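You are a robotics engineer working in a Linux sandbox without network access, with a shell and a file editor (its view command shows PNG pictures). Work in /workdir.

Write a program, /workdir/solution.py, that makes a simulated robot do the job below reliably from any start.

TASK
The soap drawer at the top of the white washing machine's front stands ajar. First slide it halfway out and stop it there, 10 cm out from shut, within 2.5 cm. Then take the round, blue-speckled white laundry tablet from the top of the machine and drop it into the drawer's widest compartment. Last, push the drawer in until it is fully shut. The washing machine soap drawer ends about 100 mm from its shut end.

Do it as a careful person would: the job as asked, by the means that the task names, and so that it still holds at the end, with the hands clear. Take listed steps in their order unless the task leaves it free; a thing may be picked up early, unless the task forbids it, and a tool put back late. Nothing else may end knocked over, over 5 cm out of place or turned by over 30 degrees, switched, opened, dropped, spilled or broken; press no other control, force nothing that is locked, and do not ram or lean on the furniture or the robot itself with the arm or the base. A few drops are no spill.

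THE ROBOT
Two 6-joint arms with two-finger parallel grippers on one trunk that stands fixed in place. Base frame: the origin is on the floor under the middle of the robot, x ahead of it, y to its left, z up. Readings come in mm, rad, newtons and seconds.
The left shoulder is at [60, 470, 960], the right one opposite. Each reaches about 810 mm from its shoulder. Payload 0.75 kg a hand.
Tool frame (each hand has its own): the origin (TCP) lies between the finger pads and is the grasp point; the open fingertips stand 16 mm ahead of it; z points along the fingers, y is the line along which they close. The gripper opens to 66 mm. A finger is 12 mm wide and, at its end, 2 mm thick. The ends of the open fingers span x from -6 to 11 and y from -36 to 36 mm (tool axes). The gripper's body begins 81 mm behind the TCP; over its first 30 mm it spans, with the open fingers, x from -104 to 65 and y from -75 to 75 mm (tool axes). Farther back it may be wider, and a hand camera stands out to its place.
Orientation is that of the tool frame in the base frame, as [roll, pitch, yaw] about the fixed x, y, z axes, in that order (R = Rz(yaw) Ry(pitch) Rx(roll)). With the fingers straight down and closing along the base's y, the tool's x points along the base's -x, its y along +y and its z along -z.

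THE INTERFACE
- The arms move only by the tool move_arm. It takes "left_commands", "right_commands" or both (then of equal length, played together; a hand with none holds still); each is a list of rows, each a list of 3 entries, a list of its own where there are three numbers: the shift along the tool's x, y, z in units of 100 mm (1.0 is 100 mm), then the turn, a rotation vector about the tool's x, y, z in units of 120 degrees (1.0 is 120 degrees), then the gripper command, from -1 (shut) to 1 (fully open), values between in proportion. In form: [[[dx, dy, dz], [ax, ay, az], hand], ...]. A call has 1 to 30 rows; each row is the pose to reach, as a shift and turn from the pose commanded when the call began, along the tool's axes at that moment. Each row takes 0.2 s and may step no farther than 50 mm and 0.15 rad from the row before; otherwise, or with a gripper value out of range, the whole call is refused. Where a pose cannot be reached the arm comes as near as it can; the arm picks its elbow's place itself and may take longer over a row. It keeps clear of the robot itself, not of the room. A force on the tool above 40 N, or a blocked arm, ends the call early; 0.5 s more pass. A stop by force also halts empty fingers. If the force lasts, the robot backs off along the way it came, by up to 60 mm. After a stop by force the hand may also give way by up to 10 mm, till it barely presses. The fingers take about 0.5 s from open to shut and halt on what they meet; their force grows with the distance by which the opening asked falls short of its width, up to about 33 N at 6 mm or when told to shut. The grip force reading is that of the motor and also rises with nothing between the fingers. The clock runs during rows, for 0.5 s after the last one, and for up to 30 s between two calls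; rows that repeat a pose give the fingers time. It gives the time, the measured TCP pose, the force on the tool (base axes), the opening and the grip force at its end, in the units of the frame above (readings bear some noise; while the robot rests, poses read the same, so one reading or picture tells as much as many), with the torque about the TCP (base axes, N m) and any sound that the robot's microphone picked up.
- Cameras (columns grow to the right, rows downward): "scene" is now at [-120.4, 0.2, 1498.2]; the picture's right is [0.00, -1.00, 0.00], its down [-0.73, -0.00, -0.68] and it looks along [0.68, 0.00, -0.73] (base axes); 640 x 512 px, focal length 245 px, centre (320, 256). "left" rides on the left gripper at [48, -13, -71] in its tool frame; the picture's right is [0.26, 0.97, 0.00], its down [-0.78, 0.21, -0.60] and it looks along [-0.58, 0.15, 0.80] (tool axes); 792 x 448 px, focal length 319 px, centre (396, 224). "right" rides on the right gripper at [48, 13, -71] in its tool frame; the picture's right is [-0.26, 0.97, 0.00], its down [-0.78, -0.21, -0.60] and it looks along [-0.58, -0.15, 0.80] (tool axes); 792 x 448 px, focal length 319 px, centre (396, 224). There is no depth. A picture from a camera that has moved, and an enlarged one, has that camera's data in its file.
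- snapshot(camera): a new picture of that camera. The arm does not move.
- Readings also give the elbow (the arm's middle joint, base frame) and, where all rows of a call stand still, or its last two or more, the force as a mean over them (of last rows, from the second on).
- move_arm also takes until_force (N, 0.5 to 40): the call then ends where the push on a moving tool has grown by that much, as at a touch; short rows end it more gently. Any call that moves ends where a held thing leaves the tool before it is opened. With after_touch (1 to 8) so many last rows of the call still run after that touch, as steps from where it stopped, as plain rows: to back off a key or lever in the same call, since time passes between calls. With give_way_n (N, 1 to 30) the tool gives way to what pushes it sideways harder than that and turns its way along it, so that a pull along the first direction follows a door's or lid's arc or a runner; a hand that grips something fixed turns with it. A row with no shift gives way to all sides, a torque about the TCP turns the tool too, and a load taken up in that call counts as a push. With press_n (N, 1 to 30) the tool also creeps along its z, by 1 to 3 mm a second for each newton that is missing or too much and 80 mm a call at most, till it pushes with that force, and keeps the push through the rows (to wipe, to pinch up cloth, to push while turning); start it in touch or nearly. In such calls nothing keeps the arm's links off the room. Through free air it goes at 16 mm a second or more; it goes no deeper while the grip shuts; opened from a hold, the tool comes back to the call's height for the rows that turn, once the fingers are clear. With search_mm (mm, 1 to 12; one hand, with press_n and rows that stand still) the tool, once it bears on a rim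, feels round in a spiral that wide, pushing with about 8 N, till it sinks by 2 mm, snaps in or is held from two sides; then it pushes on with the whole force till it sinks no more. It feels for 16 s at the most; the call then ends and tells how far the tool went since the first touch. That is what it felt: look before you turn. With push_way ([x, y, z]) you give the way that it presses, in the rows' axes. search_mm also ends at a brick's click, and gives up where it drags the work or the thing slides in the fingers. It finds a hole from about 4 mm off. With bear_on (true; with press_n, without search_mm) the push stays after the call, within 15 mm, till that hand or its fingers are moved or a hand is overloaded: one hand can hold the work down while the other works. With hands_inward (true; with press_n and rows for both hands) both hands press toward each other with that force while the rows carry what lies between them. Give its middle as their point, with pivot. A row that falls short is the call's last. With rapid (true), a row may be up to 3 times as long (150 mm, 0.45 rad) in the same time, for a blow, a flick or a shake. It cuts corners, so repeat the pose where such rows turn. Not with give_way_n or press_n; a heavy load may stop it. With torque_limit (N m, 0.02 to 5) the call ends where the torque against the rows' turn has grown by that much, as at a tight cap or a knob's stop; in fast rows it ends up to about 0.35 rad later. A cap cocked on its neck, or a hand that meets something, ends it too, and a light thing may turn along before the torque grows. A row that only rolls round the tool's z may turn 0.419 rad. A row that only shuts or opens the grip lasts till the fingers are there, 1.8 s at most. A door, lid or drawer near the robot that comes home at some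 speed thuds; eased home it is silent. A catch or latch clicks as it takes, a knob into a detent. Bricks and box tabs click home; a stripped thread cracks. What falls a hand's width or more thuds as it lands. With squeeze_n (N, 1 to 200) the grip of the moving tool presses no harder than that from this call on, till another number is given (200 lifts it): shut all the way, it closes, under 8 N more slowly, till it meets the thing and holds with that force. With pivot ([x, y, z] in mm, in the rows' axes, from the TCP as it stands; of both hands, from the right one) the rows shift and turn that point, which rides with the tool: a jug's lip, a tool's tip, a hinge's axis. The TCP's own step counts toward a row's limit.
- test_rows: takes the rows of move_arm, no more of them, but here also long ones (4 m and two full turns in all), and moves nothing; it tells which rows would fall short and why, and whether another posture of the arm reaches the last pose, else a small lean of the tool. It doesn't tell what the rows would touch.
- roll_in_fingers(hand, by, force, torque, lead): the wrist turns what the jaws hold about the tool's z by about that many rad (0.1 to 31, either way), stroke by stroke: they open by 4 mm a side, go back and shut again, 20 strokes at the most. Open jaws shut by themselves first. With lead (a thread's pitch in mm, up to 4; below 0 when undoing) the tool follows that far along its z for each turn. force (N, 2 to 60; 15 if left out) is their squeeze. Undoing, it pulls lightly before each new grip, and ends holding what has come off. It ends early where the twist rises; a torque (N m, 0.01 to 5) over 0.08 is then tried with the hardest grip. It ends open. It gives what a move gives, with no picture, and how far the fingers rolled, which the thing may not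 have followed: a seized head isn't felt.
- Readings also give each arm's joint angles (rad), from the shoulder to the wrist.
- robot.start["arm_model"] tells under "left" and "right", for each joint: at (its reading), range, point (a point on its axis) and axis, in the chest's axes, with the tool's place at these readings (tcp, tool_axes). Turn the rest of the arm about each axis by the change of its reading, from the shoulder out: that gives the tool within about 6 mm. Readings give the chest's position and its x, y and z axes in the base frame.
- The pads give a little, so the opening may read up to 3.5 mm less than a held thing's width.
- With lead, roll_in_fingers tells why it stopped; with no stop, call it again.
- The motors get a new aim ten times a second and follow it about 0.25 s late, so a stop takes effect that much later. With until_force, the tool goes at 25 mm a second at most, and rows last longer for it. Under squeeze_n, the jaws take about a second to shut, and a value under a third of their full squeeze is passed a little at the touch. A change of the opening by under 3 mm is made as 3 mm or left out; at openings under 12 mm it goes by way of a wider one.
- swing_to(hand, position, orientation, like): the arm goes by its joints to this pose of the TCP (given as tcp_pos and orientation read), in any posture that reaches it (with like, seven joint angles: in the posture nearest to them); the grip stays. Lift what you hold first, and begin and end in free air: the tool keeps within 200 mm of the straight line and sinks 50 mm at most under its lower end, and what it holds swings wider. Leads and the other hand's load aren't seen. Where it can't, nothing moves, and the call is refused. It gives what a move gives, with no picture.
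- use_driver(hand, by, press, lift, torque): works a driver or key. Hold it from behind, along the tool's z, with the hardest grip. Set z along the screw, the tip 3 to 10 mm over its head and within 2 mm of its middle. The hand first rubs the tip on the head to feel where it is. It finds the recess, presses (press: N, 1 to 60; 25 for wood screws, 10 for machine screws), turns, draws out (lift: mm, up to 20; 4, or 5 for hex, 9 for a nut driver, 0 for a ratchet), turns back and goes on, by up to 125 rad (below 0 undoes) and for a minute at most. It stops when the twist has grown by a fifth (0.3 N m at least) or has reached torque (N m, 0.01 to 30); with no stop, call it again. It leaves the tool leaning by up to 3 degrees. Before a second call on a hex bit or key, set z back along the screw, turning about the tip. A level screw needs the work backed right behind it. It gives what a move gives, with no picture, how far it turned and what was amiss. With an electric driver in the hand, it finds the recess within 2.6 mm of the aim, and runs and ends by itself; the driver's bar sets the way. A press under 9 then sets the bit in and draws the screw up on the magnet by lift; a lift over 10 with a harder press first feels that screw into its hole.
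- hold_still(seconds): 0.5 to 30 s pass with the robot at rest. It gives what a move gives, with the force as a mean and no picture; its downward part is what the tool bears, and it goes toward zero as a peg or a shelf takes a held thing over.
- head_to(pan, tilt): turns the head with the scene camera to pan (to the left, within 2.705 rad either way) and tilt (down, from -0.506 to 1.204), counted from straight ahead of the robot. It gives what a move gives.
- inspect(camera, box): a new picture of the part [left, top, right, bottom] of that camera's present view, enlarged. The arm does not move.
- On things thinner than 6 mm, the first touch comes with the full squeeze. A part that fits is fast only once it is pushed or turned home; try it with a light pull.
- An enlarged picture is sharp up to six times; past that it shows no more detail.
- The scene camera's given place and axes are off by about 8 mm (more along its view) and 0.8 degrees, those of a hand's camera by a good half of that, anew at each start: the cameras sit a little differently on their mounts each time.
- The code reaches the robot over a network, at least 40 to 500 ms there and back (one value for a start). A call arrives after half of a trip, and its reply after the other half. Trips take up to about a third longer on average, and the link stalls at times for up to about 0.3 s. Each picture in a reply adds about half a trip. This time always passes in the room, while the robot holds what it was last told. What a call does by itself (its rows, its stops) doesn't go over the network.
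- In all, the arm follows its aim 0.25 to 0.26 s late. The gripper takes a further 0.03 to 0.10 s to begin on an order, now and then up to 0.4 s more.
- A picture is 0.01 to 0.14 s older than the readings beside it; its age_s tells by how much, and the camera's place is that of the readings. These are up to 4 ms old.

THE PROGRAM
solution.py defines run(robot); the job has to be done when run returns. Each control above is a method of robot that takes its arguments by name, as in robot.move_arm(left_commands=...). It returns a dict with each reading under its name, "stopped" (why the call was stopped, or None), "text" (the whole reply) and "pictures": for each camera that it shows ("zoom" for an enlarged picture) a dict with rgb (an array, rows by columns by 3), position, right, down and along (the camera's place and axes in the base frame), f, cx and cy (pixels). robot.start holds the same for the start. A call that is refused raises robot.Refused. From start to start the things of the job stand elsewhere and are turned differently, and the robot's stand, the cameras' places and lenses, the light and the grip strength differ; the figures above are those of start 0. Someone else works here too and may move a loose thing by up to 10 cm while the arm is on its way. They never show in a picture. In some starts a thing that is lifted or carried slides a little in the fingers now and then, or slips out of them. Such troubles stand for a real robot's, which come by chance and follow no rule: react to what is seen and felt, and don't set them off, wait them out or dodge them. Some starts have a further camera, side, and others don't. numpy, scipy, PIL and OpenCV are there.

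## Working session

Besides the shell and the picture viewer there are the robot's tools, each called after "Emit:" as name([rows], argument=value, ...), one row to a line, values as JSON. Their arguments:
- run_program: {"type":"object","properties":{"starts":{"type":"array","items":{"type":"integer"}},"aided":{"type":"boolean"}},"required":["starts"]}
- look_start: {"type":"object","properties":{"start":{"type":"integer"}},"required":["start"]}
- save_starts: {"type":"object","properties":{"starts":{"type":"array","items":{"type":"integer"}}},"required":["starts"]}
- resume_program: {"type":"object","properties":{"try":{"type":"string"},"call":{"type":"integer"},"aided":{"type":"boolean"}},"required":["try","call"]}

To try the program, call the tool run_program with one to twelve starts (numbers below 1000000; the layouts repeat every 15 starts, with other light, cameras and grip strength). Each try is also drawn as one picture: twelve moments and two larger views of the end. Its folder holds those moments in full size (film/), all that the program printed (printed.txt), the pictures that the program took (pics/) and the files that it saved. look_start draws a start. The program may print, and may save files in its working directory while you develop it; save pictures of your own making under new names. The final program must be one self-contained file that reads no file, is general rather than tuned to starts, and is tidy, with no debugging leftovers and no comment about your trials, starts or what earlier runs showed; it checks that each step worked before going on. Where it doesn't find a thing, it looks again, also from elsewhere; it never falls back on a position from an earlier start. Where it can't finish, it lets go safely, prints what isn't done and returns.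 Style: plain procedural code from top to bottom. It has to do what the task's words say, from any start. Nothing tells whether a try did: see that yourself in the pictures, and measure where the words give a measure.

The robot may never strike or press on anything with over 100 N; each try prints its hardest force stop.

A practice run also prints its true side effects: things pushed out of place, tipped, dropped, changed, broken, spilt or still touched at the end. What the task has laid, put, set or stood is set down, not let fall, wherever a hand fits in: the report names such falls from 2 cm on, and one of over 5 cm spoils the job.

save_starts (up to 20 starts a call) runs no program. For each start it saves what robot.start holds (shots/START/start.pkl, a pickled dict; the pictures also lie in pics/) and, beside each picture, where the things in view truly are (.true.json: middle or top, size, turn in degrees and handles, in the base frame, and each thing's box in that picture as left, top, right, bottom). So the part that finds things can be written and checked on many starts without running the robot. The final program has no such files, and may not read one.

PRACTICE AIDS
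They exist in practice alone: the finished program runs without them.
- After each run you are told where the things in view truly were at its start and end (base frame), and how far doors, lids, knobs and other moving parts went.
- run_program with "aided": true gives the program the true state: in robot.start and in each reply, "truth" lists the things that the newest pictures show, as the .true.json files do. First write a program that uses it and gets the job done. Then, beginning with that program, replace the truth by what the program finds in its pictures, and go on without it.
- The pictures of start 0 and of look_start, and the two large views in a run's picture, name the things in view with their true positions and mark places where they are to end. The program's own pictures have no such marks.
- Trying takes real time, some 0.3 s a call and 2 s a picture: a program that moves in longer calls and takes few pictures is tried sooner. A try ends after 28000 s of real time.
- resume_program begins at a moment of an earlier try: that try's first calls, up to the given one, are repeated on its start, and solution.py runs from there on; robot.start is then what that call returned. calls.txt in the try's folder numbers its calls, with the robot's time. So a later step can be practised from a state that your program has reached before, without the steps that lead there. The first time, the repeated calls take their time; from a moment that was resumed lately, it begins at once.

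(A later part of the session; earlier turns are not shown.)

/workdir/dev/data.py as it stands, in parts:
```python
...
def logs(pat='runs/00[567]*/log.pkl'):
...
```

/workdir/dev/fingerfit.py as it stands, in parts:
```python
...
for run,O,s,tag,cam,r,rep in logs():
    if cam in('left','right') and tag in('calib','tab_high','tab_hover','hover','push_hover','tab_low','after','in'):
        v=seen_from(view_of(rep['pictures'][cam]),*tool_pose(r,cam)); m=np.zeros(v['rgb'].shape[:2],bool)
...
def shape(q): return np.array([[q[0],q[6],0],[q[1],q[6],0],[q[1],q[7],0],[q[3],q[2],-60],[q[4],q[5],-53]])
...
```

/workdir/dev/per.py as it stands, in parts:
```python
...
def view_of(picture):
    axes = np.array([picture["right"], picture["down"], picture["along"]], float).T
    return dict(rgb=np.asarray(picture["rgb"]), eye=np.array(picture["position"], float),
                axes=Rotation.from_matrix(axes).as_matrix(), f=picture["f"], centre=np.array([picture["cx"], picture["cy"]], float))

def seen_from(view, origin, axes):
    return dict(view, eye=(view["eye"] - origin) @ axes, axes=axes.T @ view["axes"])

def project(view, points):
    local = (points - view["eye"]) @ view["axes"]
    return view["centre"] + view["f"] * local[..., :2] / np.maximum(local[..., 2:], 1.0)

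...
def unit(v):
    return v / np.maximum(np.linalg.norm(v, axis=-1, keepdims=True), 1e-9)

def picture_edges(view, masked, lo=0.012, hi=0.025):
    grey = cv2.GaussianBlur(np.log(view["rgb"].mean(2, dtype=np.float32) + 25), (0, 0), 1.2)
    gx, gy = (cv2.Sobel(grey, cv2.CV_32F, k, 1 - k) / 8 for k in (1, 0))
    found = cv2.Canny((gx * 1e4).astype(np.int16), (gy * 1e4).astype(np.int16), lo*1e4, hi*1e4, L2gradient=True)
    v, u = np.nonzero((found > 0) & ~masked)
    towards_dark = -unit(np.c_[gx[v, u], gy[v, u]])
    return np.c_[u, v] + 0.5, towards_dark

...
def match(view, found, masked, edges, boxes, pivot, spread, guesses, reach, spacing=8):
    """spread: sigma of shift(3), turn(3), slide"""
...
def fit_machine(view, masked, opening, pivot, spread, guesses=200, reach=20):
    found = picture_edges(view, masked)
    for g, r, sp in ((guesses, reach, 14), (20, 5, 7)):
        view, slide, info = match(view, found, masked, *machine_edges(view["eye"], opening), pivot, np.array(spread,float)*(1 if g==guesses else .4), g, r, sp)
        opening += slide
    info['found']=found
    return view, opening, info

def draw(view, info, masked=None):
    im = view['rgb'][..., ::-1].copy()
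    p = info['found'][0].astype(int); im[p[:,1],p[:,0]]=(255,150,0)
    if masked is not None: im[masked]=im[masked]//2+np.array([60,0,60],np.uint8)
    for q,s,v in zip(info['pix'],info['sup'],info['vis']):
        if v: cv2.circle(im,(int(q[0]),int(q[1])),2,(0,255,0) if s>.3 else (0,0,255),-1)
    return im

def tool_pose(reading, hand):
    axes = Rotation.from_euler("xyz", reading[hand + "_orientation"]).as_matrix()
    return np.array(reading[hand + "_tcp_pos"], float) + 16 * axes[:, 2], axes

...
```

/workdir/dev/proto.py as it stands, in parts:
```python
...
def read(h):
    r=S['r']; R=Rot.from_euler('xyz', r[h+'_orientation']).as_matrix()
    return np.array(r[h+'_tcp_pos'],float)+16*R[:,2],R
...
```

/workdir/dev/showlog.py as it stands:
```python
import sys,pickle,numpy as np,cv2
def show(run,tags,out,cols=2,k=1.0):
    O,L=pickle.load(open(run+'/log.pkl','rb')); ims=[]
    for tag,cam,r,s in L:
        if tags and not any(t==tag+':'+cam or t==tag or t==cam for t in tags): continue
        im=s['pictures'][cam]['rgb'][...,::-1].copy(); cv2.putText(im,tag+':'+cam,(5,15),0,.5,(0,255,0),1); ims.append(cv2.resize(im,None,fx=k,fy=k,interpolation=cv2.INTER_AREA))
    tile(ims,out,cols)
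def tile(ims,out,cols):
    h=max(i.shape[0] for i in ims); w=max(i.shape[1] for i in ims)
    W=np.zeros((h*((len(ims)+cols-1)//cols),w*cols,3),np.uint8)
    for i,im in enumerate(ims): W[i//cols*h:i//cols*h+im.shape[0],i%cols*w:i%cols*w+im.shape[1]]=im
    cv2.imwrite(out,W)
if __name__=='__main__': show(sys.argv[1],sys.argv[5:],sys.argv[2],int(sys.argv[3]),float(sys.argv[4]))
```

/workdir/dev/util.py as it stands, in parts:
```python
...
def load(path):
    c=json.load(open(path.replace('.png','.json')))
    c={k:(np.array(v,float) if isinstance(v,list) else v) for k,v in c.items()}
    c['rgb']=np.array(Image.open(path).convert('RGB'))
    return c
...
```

```bash
cd /workdir; python - <<'E'
s=open('dev/per.py').read()
i=s.index('def tool_pose')
s=s[:i]+'''
TIP = np.array([3.5, 0, 16])
FINGER = np.array([[-4.8, 0, 0], [5.1, 0, 0], [5.1, 2, 0], [-26.5, 6, -60], [15.8, 25.3, -53]])
KNUCKLE = np.array([[-40, 10, -97], [0, 0, -97], [22, 0, -66], [24, 32, -66], [20, 42, -85], [-30, 42, -90]])

def tool_pose(reading, hand):
    axes = Rotation.from_euler("xyz", reading[hand + "_orientation"]).as_matrix()
    return np.array(reading[hand + "_tcp_pos"], float) + axes @ TIP, axes

def finger_edges(eye, width):
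    edges = []
    for side in (-1, 1):
        corners = (FINGER + Y * width / 2) * [1, side, 1]
        for i, j in ((0, 1), (0, 3), (2, 4)):
            inward = unit(np.cross(corners[j] - corners[i], corners[i] - eye))
            inward *= np.sign(inward @ (corners.mean(0) - corners[i]))
            edges.append((corners[i], corners[j], inward, 'f', 0))
    return edges

def finger_mask(view, width):
    mask = np.zeros(view["rgb"].shape[:2], np.uint8)
    for side in (-1, 1):
        for part in (FINGER, np.vstack([FINGER[3:], KNUCKLE])):
            pixels = project(view, (part + Y * width / 2) * [1, side, 1])
            cv2.fillConvexPoly(mask, cv2.convexHull(pixels.astype(np.int32)), 1)
    return cv2.dilate(mask, np.ones((11, 11))) > 0

def fit_mount(view, width):
    none = np.zeros(view["rgb"].shape[:2], bool)
    found = picture_edges(view, none, .05, .1)
    w, _, info = match(view, found, none, finger_edges(view["eye"], width), [], view["eye"], np.array([4, 4, 4, .006, .006, .006, 1]), 300, 20, 5)
    info['found']=found
    return w, info
'''
open('dev/per.py','w').write(s)
E
cat > dev/handfit.py <<'E'
import sys,time,pickle; sys.path.insert(0,'dev')
from per import *; from data import logs; from showlog import tile
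L=list(logs()); M={}
for run,O,s,tag,cam,r,rep in L:
    if cam in('left','right') and tag in('calib','tab_hover','hover','tab_high'):
        v=seen_from(view_of(rep['pictures'][cam]),*tool_pose(r,cam)); w,info=fit_mount(v,r[cam+'_grip_width'])
        print(run,cam,tag,w['eye'].round(1),round(info['q'],2),info['n'])
        if info['q']>M.get((run,cam),(0,))[0]: M[run,cam]=(info['q'],w['eye'],w['axes'])
pickle.dump(M,open('dev/mounts.pkl','wb'))
ims=[];seen=set()
for run,O,s,tag,cam,r,rep in L:
    if cam in('left','right'):
        w=r[cam+'_grip_width']; key=(cam,int(round(w/11)))
        if key in seen or w<5: continue
        seen.add(key); v=view_of(rep['pictures'][cam]); _,v['eye'],v['axes']=M[run,cam]
        im=(255*(v['rgb'][...,::-1]/255.)**.55).astype(np.uint8).copy(); m=finger_mask(v,w); im[m]=im[m]//2+np.array([60,0,60],np.uint8); ims.append(cv2.resize(im,None,fx=.6,fy=.6))
tile(ims[:9],'pics/a.png',3)
E
time python dev/handfit.py | awk '{printf "%s | ", $0; if (NR%2==0) print ""}' | tr -s ' ' | cut -c1-160
```

```text
005_start2 left calib [ 48.5 -13.4 -91.8] 0.87 209 | 005_start2 left hover [ 48.1 -14. -91.3] 0.82 202 | 
005_start2 right tab_high [ 45.7 13.1 -85.7] 0.88 205 | 005_start2 right tab_hover [ 45.7 13.2 -85.7] 0.89 202 | 
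006_start11 left calib [ 50. -16.5 -89.3] 0.83 207 | 006_start11 left hover [ 48.1 -14.1 -83.2] 0.61 198 | 
006_start11 right tab_high [ 44. 10.8 -82.8] 0.88 199 | 006_start11 right tab_hover [ 43.9 10.8 -82.8] 0.89 197 | 
006_start5 left calib [ 47.3 -11.1 -90.8] 0.89 207 | 006_start5 left hover [ 47.2 -11.4 -90.9] 0.77 201 | 
006_start5 right tab_high [ 40.1 12.5 -84.4] 0.86 202 | 006_start5 right tab_hover [ 40.1 12.6 -84.2] 0.85 202 | 
006_start8 right calib [ 42.9 13.3 -85.5] 0.92 204 | 006_start8 right hover [ 42.9 12.9 -85.5] 0.66 203 | 
006_start8 right tab_high [ 42.9 13.2 -85.7] 0.89 205 | 006_start8 right tab_hover [ 42.9 13. -85.7] 0.9 205 | 
007_start0 left calib [ 43.3 -12.3 -80.1] 0.91 185 | 007_start0 left hover [ 43.4 -12.4 -80.3] 0.76 190 | 
007_start0 right tab_high [ 41.6 13.4 -83.8] 0.86 202 | 007_start0 right tab_hover [ 41.6 13.4 -83.7] 0.86 201 | 
007_start1 left calib [ 44.4 -11.8 -84.3] 0.86 200 | 007_start1 left hover [ 44.4 -11.8 -84.2] 0.76 200 | 
007_start1 right tab_high [ 41.4 12.7 -81.6] 0.85 198 | 007_start1 right tab_hover [ 41.4 12.7 -81.7] 0.89 197 | 
007_start12 left calib [ 44.1 -10.4 -79.8] 0.9 187 | 007_start12 left hover [ 44.2 -10.4 -79.9] 0.86 189 | 
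007_start12 left tab_high [ 44.1 -10.5 -79.7] 0.89 189 | 007_start12 left tab_hover [ 44. -10.5 -79.7] 0.88 189 | 
007_start13 left calib [ 48. -10.8 -87.5] 0.91 200 | 007_start13 left hover [ 48.1 -10.8 -87.8] 0.75 200 | 
007_start13 left tab_high [ 48. -10.8 -87.5] 0.91 203 | 007_start13 left tab_hover [ 48. -10.8 -87.4] 0.92 201 | 
007_start4 left calib [ 43.8 -14.1 -87.9] 0.91 207 | 007_start4 left hover [ 43.6 -14.1 -87.9] 0.75 201 | 
007_start4 right tab_high [ 56. 17. -91.2] 0.84 211 | 007_start4 right tab_hover [ 56. 17.2 -91.2] 0.84 211 | 
007_start7 left calib [ 43.6 -15.6 -87.4] 0.87 207 | 007_start7 left hover [ 43.4 -15.6 -87.2] 0.74 200 | 
007_start7 right tab_high [ 39.6 12.4 -82. ] 0.9 196 | 007_start7 right tab_hover [ 39.6 12.4 -82.1] 0.91 196 | 
007_start9 left calib [ 44.7 -9.8 -87.6] 0.85 202 | 007_start9 left hover [ 44.5 -9.9 -87.3] 0.73 200 | 
007_start9 left tab_high [ 44.9 -9.7 -87.4] 0.83 203 | 007_start9 left tab_hover [ 44.7 -9.7 -87.5] 0.87 201 | 
real	0m10.202s
user	0m9.361s
sys	0m0.706s
```

View /workdir/pics/a.png

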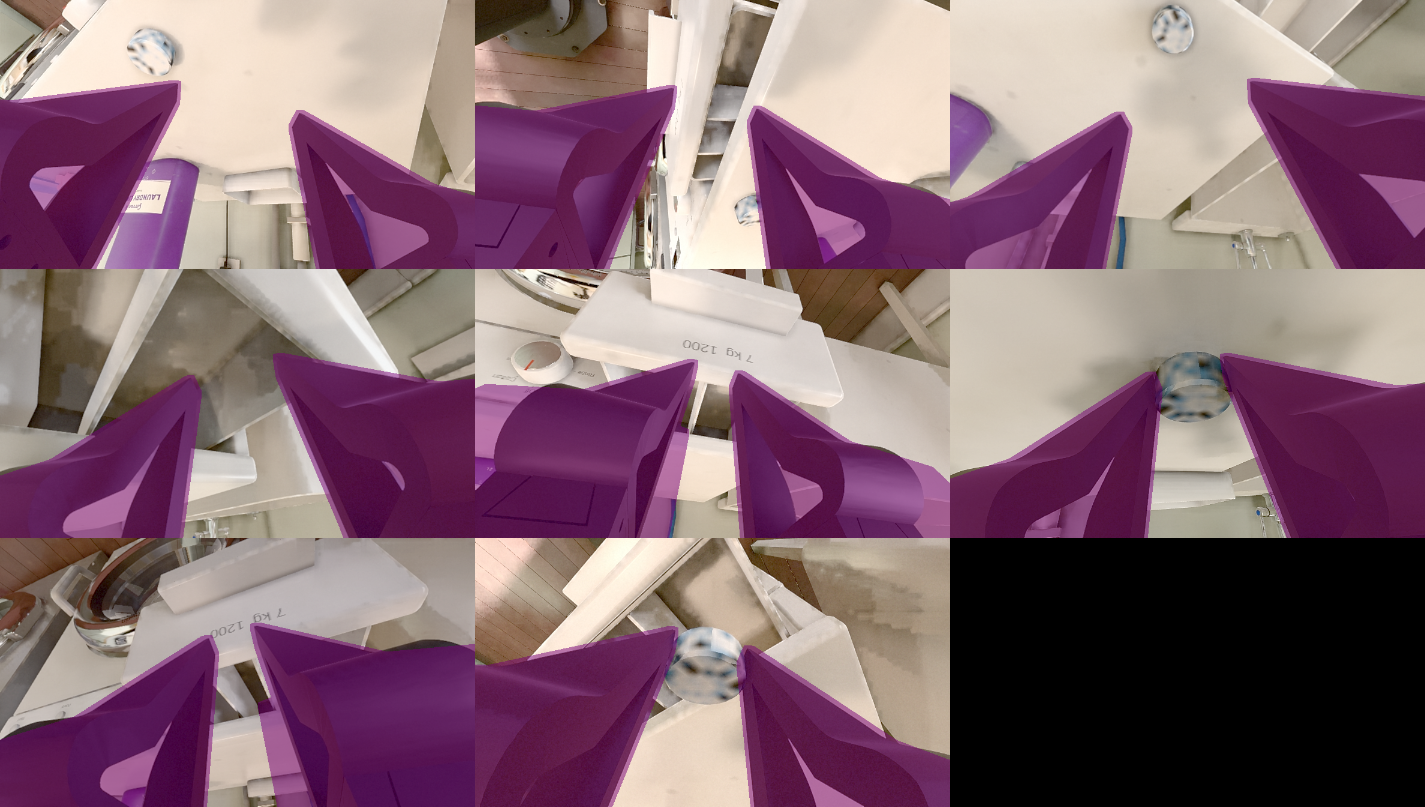

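```bash
cd /workdir; cat > dev/handfit2.py <<'E'
import sys,time,pickle; sys.path.insert(0,'dev')
from per import *; from data import logs; from showlog import tile
L=list(logs()); M=pickle.load(open('dev/mounts.pkl','rb')); ims={}; stat={}; last=None
for run,O,s,tag,cam,r,rep in L:
    if cam in('left','right') and tag in('calib','hover','in','pulled','over','after','push_hover','tab_high'):
        v=view_of(rep['pictures'][cam]); _,v['eye'],v['axes']=M[run,cam]; m=finger_mask(v,r[cam+'_grip_width'])
        p,R=tool_pose(r,cam); p=p-O; v0=v; v=dict(v,eye=p+R@v['eye'],axes=R@v['axes'])
        t=time.time(); w,s2,info=fit_machine(v,m,s,p,[12,12,12,.045,.045,.045,.5],500,25)
        R2=w['axes']@v0['axes'].T; p2=w['eye']-R2@v0['eye']
        if run!=last: print(run); last=run
        print(f"  {cam[0]} {tag:10s}",(p2-p).round(1),np.degrees(Rotation.from_matrix(R2@R.T).as_rotvec()).round(1),round(info['q'],2),info['n'],round(time.time()-t,1))
        im=draw(w,info); cv2.putText(im,run+tag,(5,440),0,.6,(0,255,0),1); ims[run,tag]=im
        for n,su,vi,ac in zip(info['names'],info['sup'],info['vis'],info['across']):
            if vi: stat.setdefault(n,[]).append((su,ac))
pickle.dump((ims,stat),open('/tmp/ims.pkl','wb'))
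E
time python dev/handfit2.py | tr -s ' '
```

```text
005_start2
 l calib [ 0.1 -0.6 -7. ] [ 0.7 0.1 -2. ] 0.65 111 0.3
 l hover [-3.7 -2.5 0. ] [-0.4 -0.9 -1.9] 0.51 236 0.4
 l in [-2. -5. -0.5] [-0.2 -0.5 -1.5] 0.51 276 0.5
 l pulled [-2. -6. 0.4] [ 0. 0.6 -1.8] 0.5 296 0.9
 r tab_high [-2.2 7.7 1.1] [ 1.8 -1.4 -1.7] 0.87 120 0.3
 r over [-3.7 8. 3.9] [ 2. -0.1 -1.6] 0.65 179 0.4
 r after [-4.5 6.6 5.4] [ 2.3 -0.6 -1.1] 0.72 167 0.3
 l push_hover [-3.5 -2.6 0.5] [-0.1 0.4 -1.8] 0.57 226 0.8
006_start11
 l calib [-1.8 1.4 2.8] [-1.1 2.2 -2.3] 0.62 220 0.3
 l hover [-2.8 3.5 -0.6] [-0.5 2. -1.2] 0.62 247 0.4
 l in [-0.5 1.7 -2.3] [ 0.1 0.5 -0.5] 0.5 284 0.5
 l pulled [-2.6 3.4 0.8] [-0.1 2.6 -0.2] 0.47 289 0.7
 r tab_high [-1. 7.5 8.1] [ 0.1 -1. 1.9] 0.69 82 0.1
 r over [-3.3 9.5 1.3] [ 1.9 -1.9 0.1] 0.55 204 0.4
 r after [-1.6 8.1 2.5] [ 2.5 -0.7 0.7] 0.67 182 0.4
 l push_hover [-1.9 4.2 0.4] [-0.3 2.4 -1.1] 0.55 237 0.7
006_start5
 l calib [-2.5 -4.1 3. ] [-0.9 -1.3 0.5] 0.77 174 0.3
 l hover [-2.7 -4.7 1.4] [-1. -2.3 0.2] 0.56 240 0.4
 l in [-2.3 -4. 0.4] [-1.2 -1.9 -0.1] 0.58 279 0.5
 l pulled [-1.3 -8. 1. ] [-0.6 -0.7 0. ] 0.46 294 0.7
 r tab_high [-0.6 2.7 3.4] [2.2 0.2 0.1] 0.4 49 0.2
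 r over [-3.1 3.6 2.7] [ 2.4 0.8 -2.5] 0.61 196 0.3
 r after [-3.1 5. 2.8] [ 2.4 0.6 -2.5] 0.75 170 0.3
 l push_hover [-3. -5.1 1.6] [-1.3 -1.2 -0.2] 0.62 215 0.6
006_start8
 r calib [-7. 6.2 0.9] [ 3.6 2.4 -2.7] 0.6 300 0.5
 r hover [-6.1 1.3 -0.8] [ 1.5 2.4 -4.1] 0.58 180 0.2
 r in [-3.2 -1.3 -1.4] [ 2.8 2.7 -3.7] 0.61 226 0.4
 r pulled [-4.8 -1.2 -2. ] [ 2.2 3. -3.9] 0.53 229 0.5
 r tab_high [ -2.3 -8.5 -16.9] [-0.2 1.2 -0.9] 0.45 78 0.1
 r over [-4.8 4.6 1.8] [ 3. 2.3 -3. ] 0.66 254 0.4
 r after [-5.9 5.6 2.1] [ 3. 2.4 -2.7] 0.7 273 0.5
 r push_hover [-5.9 -1.8 -2.4] [ 1.8 3.7 -4.2] 0.54 218 0.8
007_start0
 l calib [-0.3 12.6 0.8] [-1.7 6.2 1.5] 0.65 301 0.4
 l hover [-1.7 12.2 -0.7] [-1. 3.7 2.9] 0.45 276 0.5
 l in [ 0.9 11.1 -0.9] [-0.9 5. 3.8] 0.53 298 0.6
 l pulled [ 8.9 5. -6.9] [-1. 2.6 2.2] 0.28 284 0.9
 r tab_high [-0. -3.8 -5.7] [-2. -2.8 0.4] 0.72 105 0.2
 r over [-2. 4.1 -5.4] [-2.6 -2.8 2.2] 0.48 181 0.4
 r after [ 1.7 1.5 -5. ] [-1.2 -2. 2.7] 0.69 142 0.3
 l push_hover [ 3.5 17. -1.6] [-0.5 5.3 4. ] 0.66 264 0.8
007_start1
 l calib [3.5 2.1 0.6] [ 3.5 -2.4 -4. ] 0.62 272 0.5
 l hover [2.5 2.1 2.5] [ 4.2 -0.6 -4.3] 0.56 228 0.4
 l in [2.6 2.5 0.4] [ 3.4 -2.6 -5. ] 0.55 284 0.5
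 l pulled [ 4.1 -1.7 -1.1] [ 2.9 -1.4 -5. ] 0.44 287 0.9
 r tab_high [ 3.1 -1.7 12.4] [ 1.1 -1.4 2.1] 0.43 76 0.2
 r over [ 2.9 -2.6 -2.5] [-1.5 -0.7 1.7] 0.53 179 0.3
 r after [ 3.4 -3.6 -2.6] [-1.2 -0.6 1.5] 0.73 129 0.2
 l push_hover [4.2 2.1 1. ] [ 3.6 -2.7 -4.6] 0.57 234 0.9
007_start12
 l calib [ 2.3 4.1 -0.2] [ 2.1 0.9 -1.5] 0.63 288 0.4
 l hover [ 1.9 5.5 -1.4] [ 1.9 0. -1.5] 0.59 255 0.4
 l in [ 2.4 5.1 -1. ] [ 2.2 -0.3 -1.4] 0.54 293 0.6
 l pulled [ 6.8 2.5 -2.8] [ 2.1 -0.4 -2.5] 0.43 308 0.8
 l tab_high [ 1.9 1.2 -1.8] [ 1.8 0.6 -1.7] 0.64 75 0.2
 l over [ 0.4 4.6 -0.4] [ 1.4 0.7 -2. ] 0.55 255 0.9
 l after [-0.6 4.5 0.9] [ 1.6 0.5 -2. ] 0.62 245 1.1
 l push_hover [5. 6.2 0.1] [ 2.3 0.1 -1.3] 0.57 236 0.6
007_start13
 l calib [-6.6 -8.4 2. ] [-2.8 -3.2 1.4] 0.64 279 0.4
 l hover [ -3.8 -10.9 3.7] [-2.5 -0.9 1.3] 0.55 218 0.4
 l in [ -5. -10.6 1.2] [-2.7 -2.5 1.2] 0.59 284 0.5
 l pulled [ -5.7 -12.7 0.6] [-2.8 -2. 1.2] 0.48 305 0.9
 l tab_high [ 0.8 -1.9 2.5] [-3. -0.8 2.7] 0.64 92 0.2
 l over [-2.1 -8.1 -0.8] [-1.8 -2.8 2.5] 0.72 272 0.9
 l after [-2.5 -8.7 -1.7] [-1.1 -2.9 2.6] 0.67 251 0.8
 l push_hover [ -8.2 -14.7 1.7] [-3.3 -1.4 0.8] 0.58 236 0.6
007_start4
 l calib [2.3 1.6 1.7] [ 1.2 -1. 1.1] 0.69 271 0.4
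 l hover [1.2 1.3 1. ] [ 1.7 -1.3 0.8] 0.62 232 0.4
 l in [1.4 0.6 0.6] [ 1.3 -1.1 0.5] 0.58 293 0.6
 l pulled [ 3.3 -1. 1.4] [ 1.7 -0.2 0.2] 0.49 299 0.8
 r tab_high [ 4. 2.7 11. ] [ 0.9 -2.3 2.9] 0.71 82 0.2
 r over [-1.4 1.6 2.9] [-0.7 -0.6 0.2] 0.59 237 0.4
 r after [-0.1 1.2 3.3] [-0.4 -0. 0.5] 0.7 184 0.3
 l push_hover [3.3 0.6 2.5] [ 0.3 -1.4 0.3] 0.61 215 0.7
007_start7
 l calib [-0.9 -1.2 2.4] [-0.3 0.3 -0.7] 0.59 276 0.4
 l hover [-2.2 0.3 1.5] [-0.1 -0.2 -0.5] 0.48 231 0.4
 l in [-1.9 0.8 1.7] [-0.3 -0.3 -0.4] 0.52 288 0.5
 l pulled [-1.4 -2. 1.4] [ 0. 0.3 -0.2] 0.48 300 0.8
 r tab_high [ 1.3 -1.7 -0.5] [-0.7 0.3 0.4] 0.88 75 0.2
 r over [ 1.6 -2.3 -2.2] [-0.4 0.2 0.9] 0.58 185 0.3
 r after [ 2.1 -2.5 -1.6] [-0.5 0.3 0.9] 0.75 162 0.3
 l push_hover [-1.9 1.4 2.1] [-0.6 0.2 -1. ] 0.49 202 0.9
007_start9
 l calib [ 6.6 11.8 1.3] [ 3.6 -3.5 3.2] 0.56 247 0.4
 l hover [7.8 9.5 0.5] [ 4.8 -3.5 2.6] 0.55 260 0.5
 l in [7.5 8.2 0.9] [ 4.5 -3.5 2.2] 0.53 275 0.5
 l pulled [9.7 7.9 1.3] [ 4.6 -3.8 2.3] 0.49 264 0.6
 l tab_high [-1.5 5.4 -3.9] [ 3.3 1.6 -0. ] 0.39 67 0.2
 l over [ 3.2 13.5 3.9] [ 2.3 -2.8 2.3] 0.42 173 0.8
 l after [ 5.6 10.9 -3.4] [ 5.6 -0.9 3.7] 0.61 214 0.5
 l push_hover [10.8 14. 4. ] [ 1.3 -0.6 -0.2] 0.5 240 0.7
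real	0m44.763s
user	0m44.103s
sys	0m0.826s
```

```bash
cd /workdir; cat > /tmp/c.py <<'E'
import sys,pickle,numpy as np; sys.path.insert(0,'dev')
from showlog import tile
ims,stat=pickle.load(open('/tmp/ims.pkl','rb'))
for n in sorted(stat):
    a=np.array(stat[n]); ok=np.abs(a[:,1])<5
    if len(a)>60: print(f"{n:16s} n={len(a):5d} sup={a[:,0].mean():.2f} near={ok.mean():.2f} off={np.median(a[ok,1]):.1f}")
tile([ims[k] for k in [('007_start0','calib'),('007_start0','hover'),('007_start0','pulled'),('007_start0','over'),('007_start9','push_hover'),('007_start13','after')]],'pics/a.png',2)
E
python /tmp/c.py
```

```text
handle+x+y       n=   74 sup=0.04 near=0.47 off=-2.3
handle+x+z       n= 1451 sup=0.05 near=0.66 off=-3.8
handle+y+z       n=  150 sup=0.42 near=0.94 off=0.9
handle+y-z       n=  265 sup=0.09 near=0.52 off=-0.2
handle-x+z       n=  174 sup=0.67 near=0.95 off=0.1
handle-x-z       n=  556 sup=0.77 near=0.95 off=0.1
handle-y+z       n=  242 sup=0.46 near=0.95 off=0.7
panel+x+z        n= 3145 sup=0.63 near=0.97 off=0.2
panel+x-z        n=   71 sup=0.87 near=1.00 off=-0.1
panel+y+z        n=  137 sup=0.72 near=0.99 off=-0.1
panel-x+y        n=  381 sup=0.71 near=0.99 off=0.1
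panel-x+z        n=  259 sup=0.52 near=0.85 off=0.0
panel-x-y        n=  714 sup=0.46 near=0.86 off=-0.1
panel-x-z        n=  469 sup=0.25 near=0.92 off=-1.9
panel-y+z        n=  121 sup=0.42 near=0.94 off=-0.9
slab+x+z         n=  749 sup=0.46 near=0.73 off=0.1
slab+y+z         n= 1231 sup=0.80 near=0.96 off=-0.1
slab-x+y         n=   82 sup=0.67 near=0.93 off=0.3
slab-x-z         n= 3690 sup=0.78 near=0.96 off=0.0
slab-y+z         n=  192 sup=0.55 near=0.81 off=0.0
wall-112.5far    n=  677 sup=0.69 near=0.99 off=-0.2
wall-112.5near   n=  645 sup=0.39 near=0.89 off=-0.1
wall-156.5far    n=  412 sup=0.70 near=1.00 off=-0.1
wall-156.5near   n=  420 sup=0.42 near=0.86 off=0.5
wall-199far      n=  391 sup=0.51 near=0.98 off=0.7
wall-199near     n=  387 sup=0.67 near=0.95 off=0.3
wall-27far       n= 1041 sup=0.45 near=0.87 off=0.5
wall-27near      n= 1049 sup=0.57 near=0.87 off=0.2
```

View /workdir/pics/a.png

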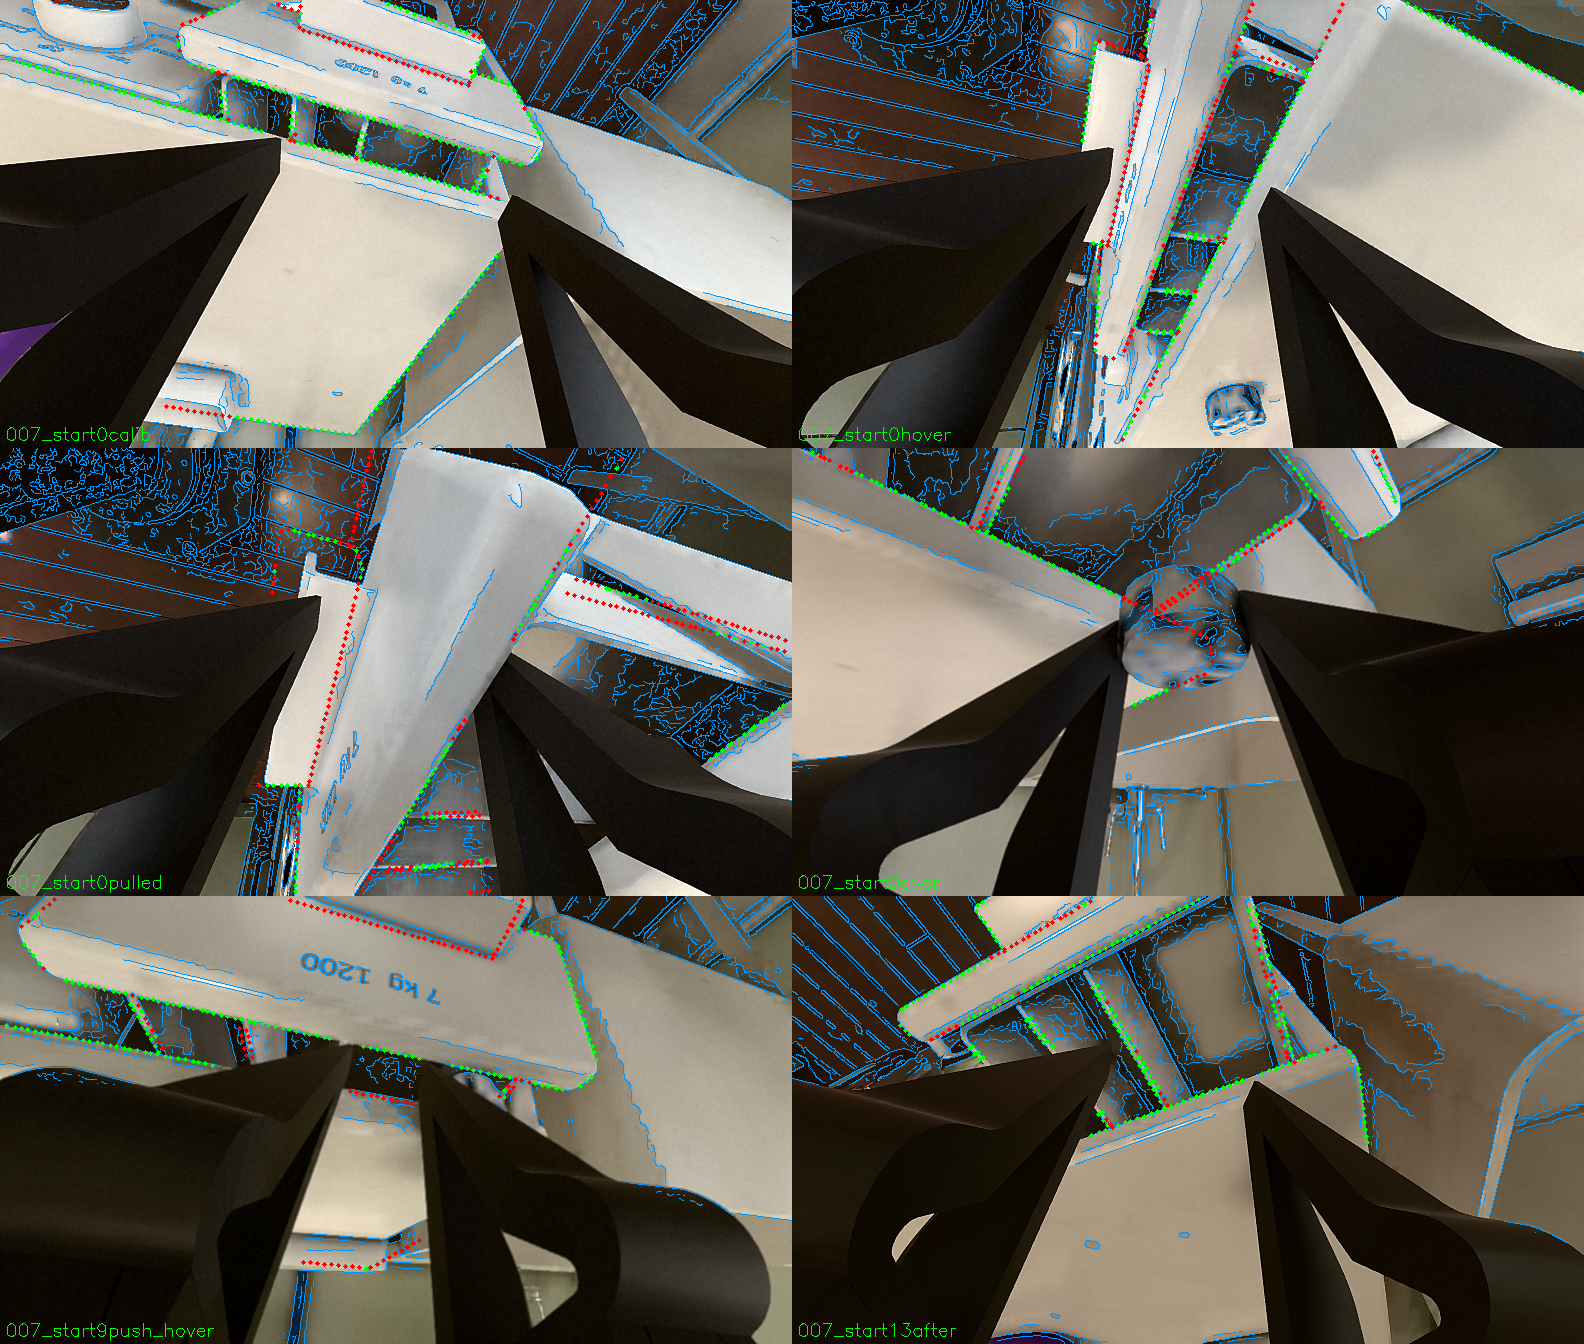

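```bash
cd /workdir; cat > /tmp/c.py <<'E'
import sys,time; sys.path.insert(0,'dev')
from per import *; from data import logs; from showlog import tile
ims=[];seen=set()
for run,O,s,tag,cam,r,rep in logs():
    t=[t for t in rep.get('truth',[]) if t['name']=='laundry tablet']
    if cam in('left','right') and tag in('tab_hover',) and (run,cam) not in seen and t:
        seen.add((run,cam)); t=t[0]
        if len(seen)==1: print(t)
        b=t['box']; b=b[cam] if isinstance(b,dict) else b; c=np.array([(b[0]+b[2])//2,(b[1]+b[3])//2],int)
        rgb=cv2.copyMakeBorder(rep['pictures'][cam]['rgb'],100,100,100,100,0)[c[1]+10:c[1]+190,c[0]+10:c[0]+190]
        l=np.log(cv2.GaussianBlur(rgb.astype(np.float32),(0,0),1.5)+10); bl=l[...,2]-l[...,0]; bl-=np.median(bl)
        g=np.clip(100+bl*700,0,255).astype(np.uint8)
        ims.append(np.hstack([rgb[...,::-1],cv2.cvtColor(g,cv2.COLOR_GRAY2BGR)]))
tile(ims[:12],'pics/a.png',4)
E
python /tmp/c.py
```

```text
{'name': 'laundry tablet', 'centre': [493.0, -100.0, 859.0], 'size': [36.0, 36.0, 18.0], 'yaw': 55.0, 'tilt': 0, 'foot_top_z': [850.0, 868.0]}Traceback (most recent call last):
  File "/tmp/c.py", line 9, in <module>
    b=t['box']; b=b[cam] if isinstance(b,dict) else b; c=np.array([(b[0]+b[2])//2,(b[1]+b[3])//2],int)
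      ~^^^^^^^
KeyError: 'box'
```

View /workdir/pics/a.png

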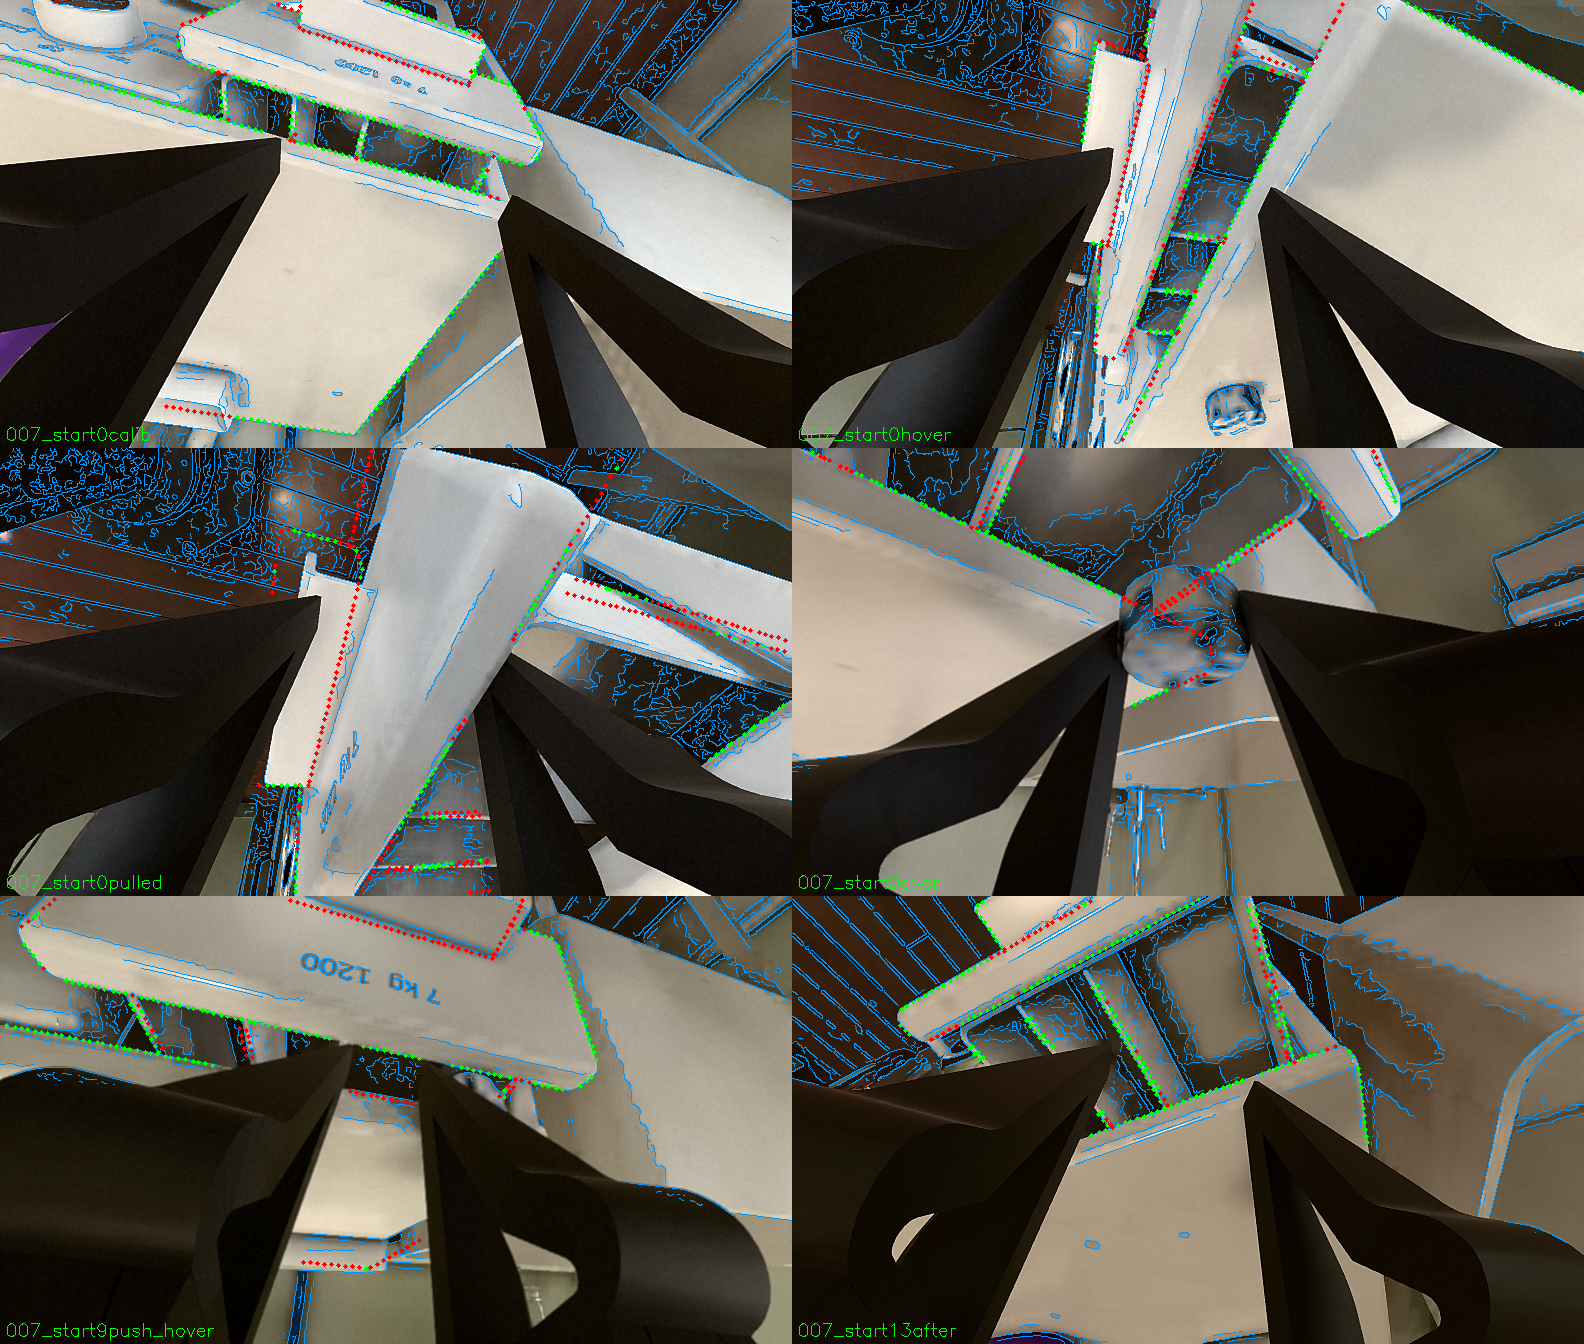

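```bash
cd /workdir; sed -i "s/b=t\['box'\].*/c=np.clip(project(view_of(rep['pictures'][cam]),np.array(t['centre'])),0,[790,440]).astype(int)/; /len(seen)==1/d" /tmp/c.py; rm pics/a.png; python /tmp/c.py
```

```text
(no output)
```

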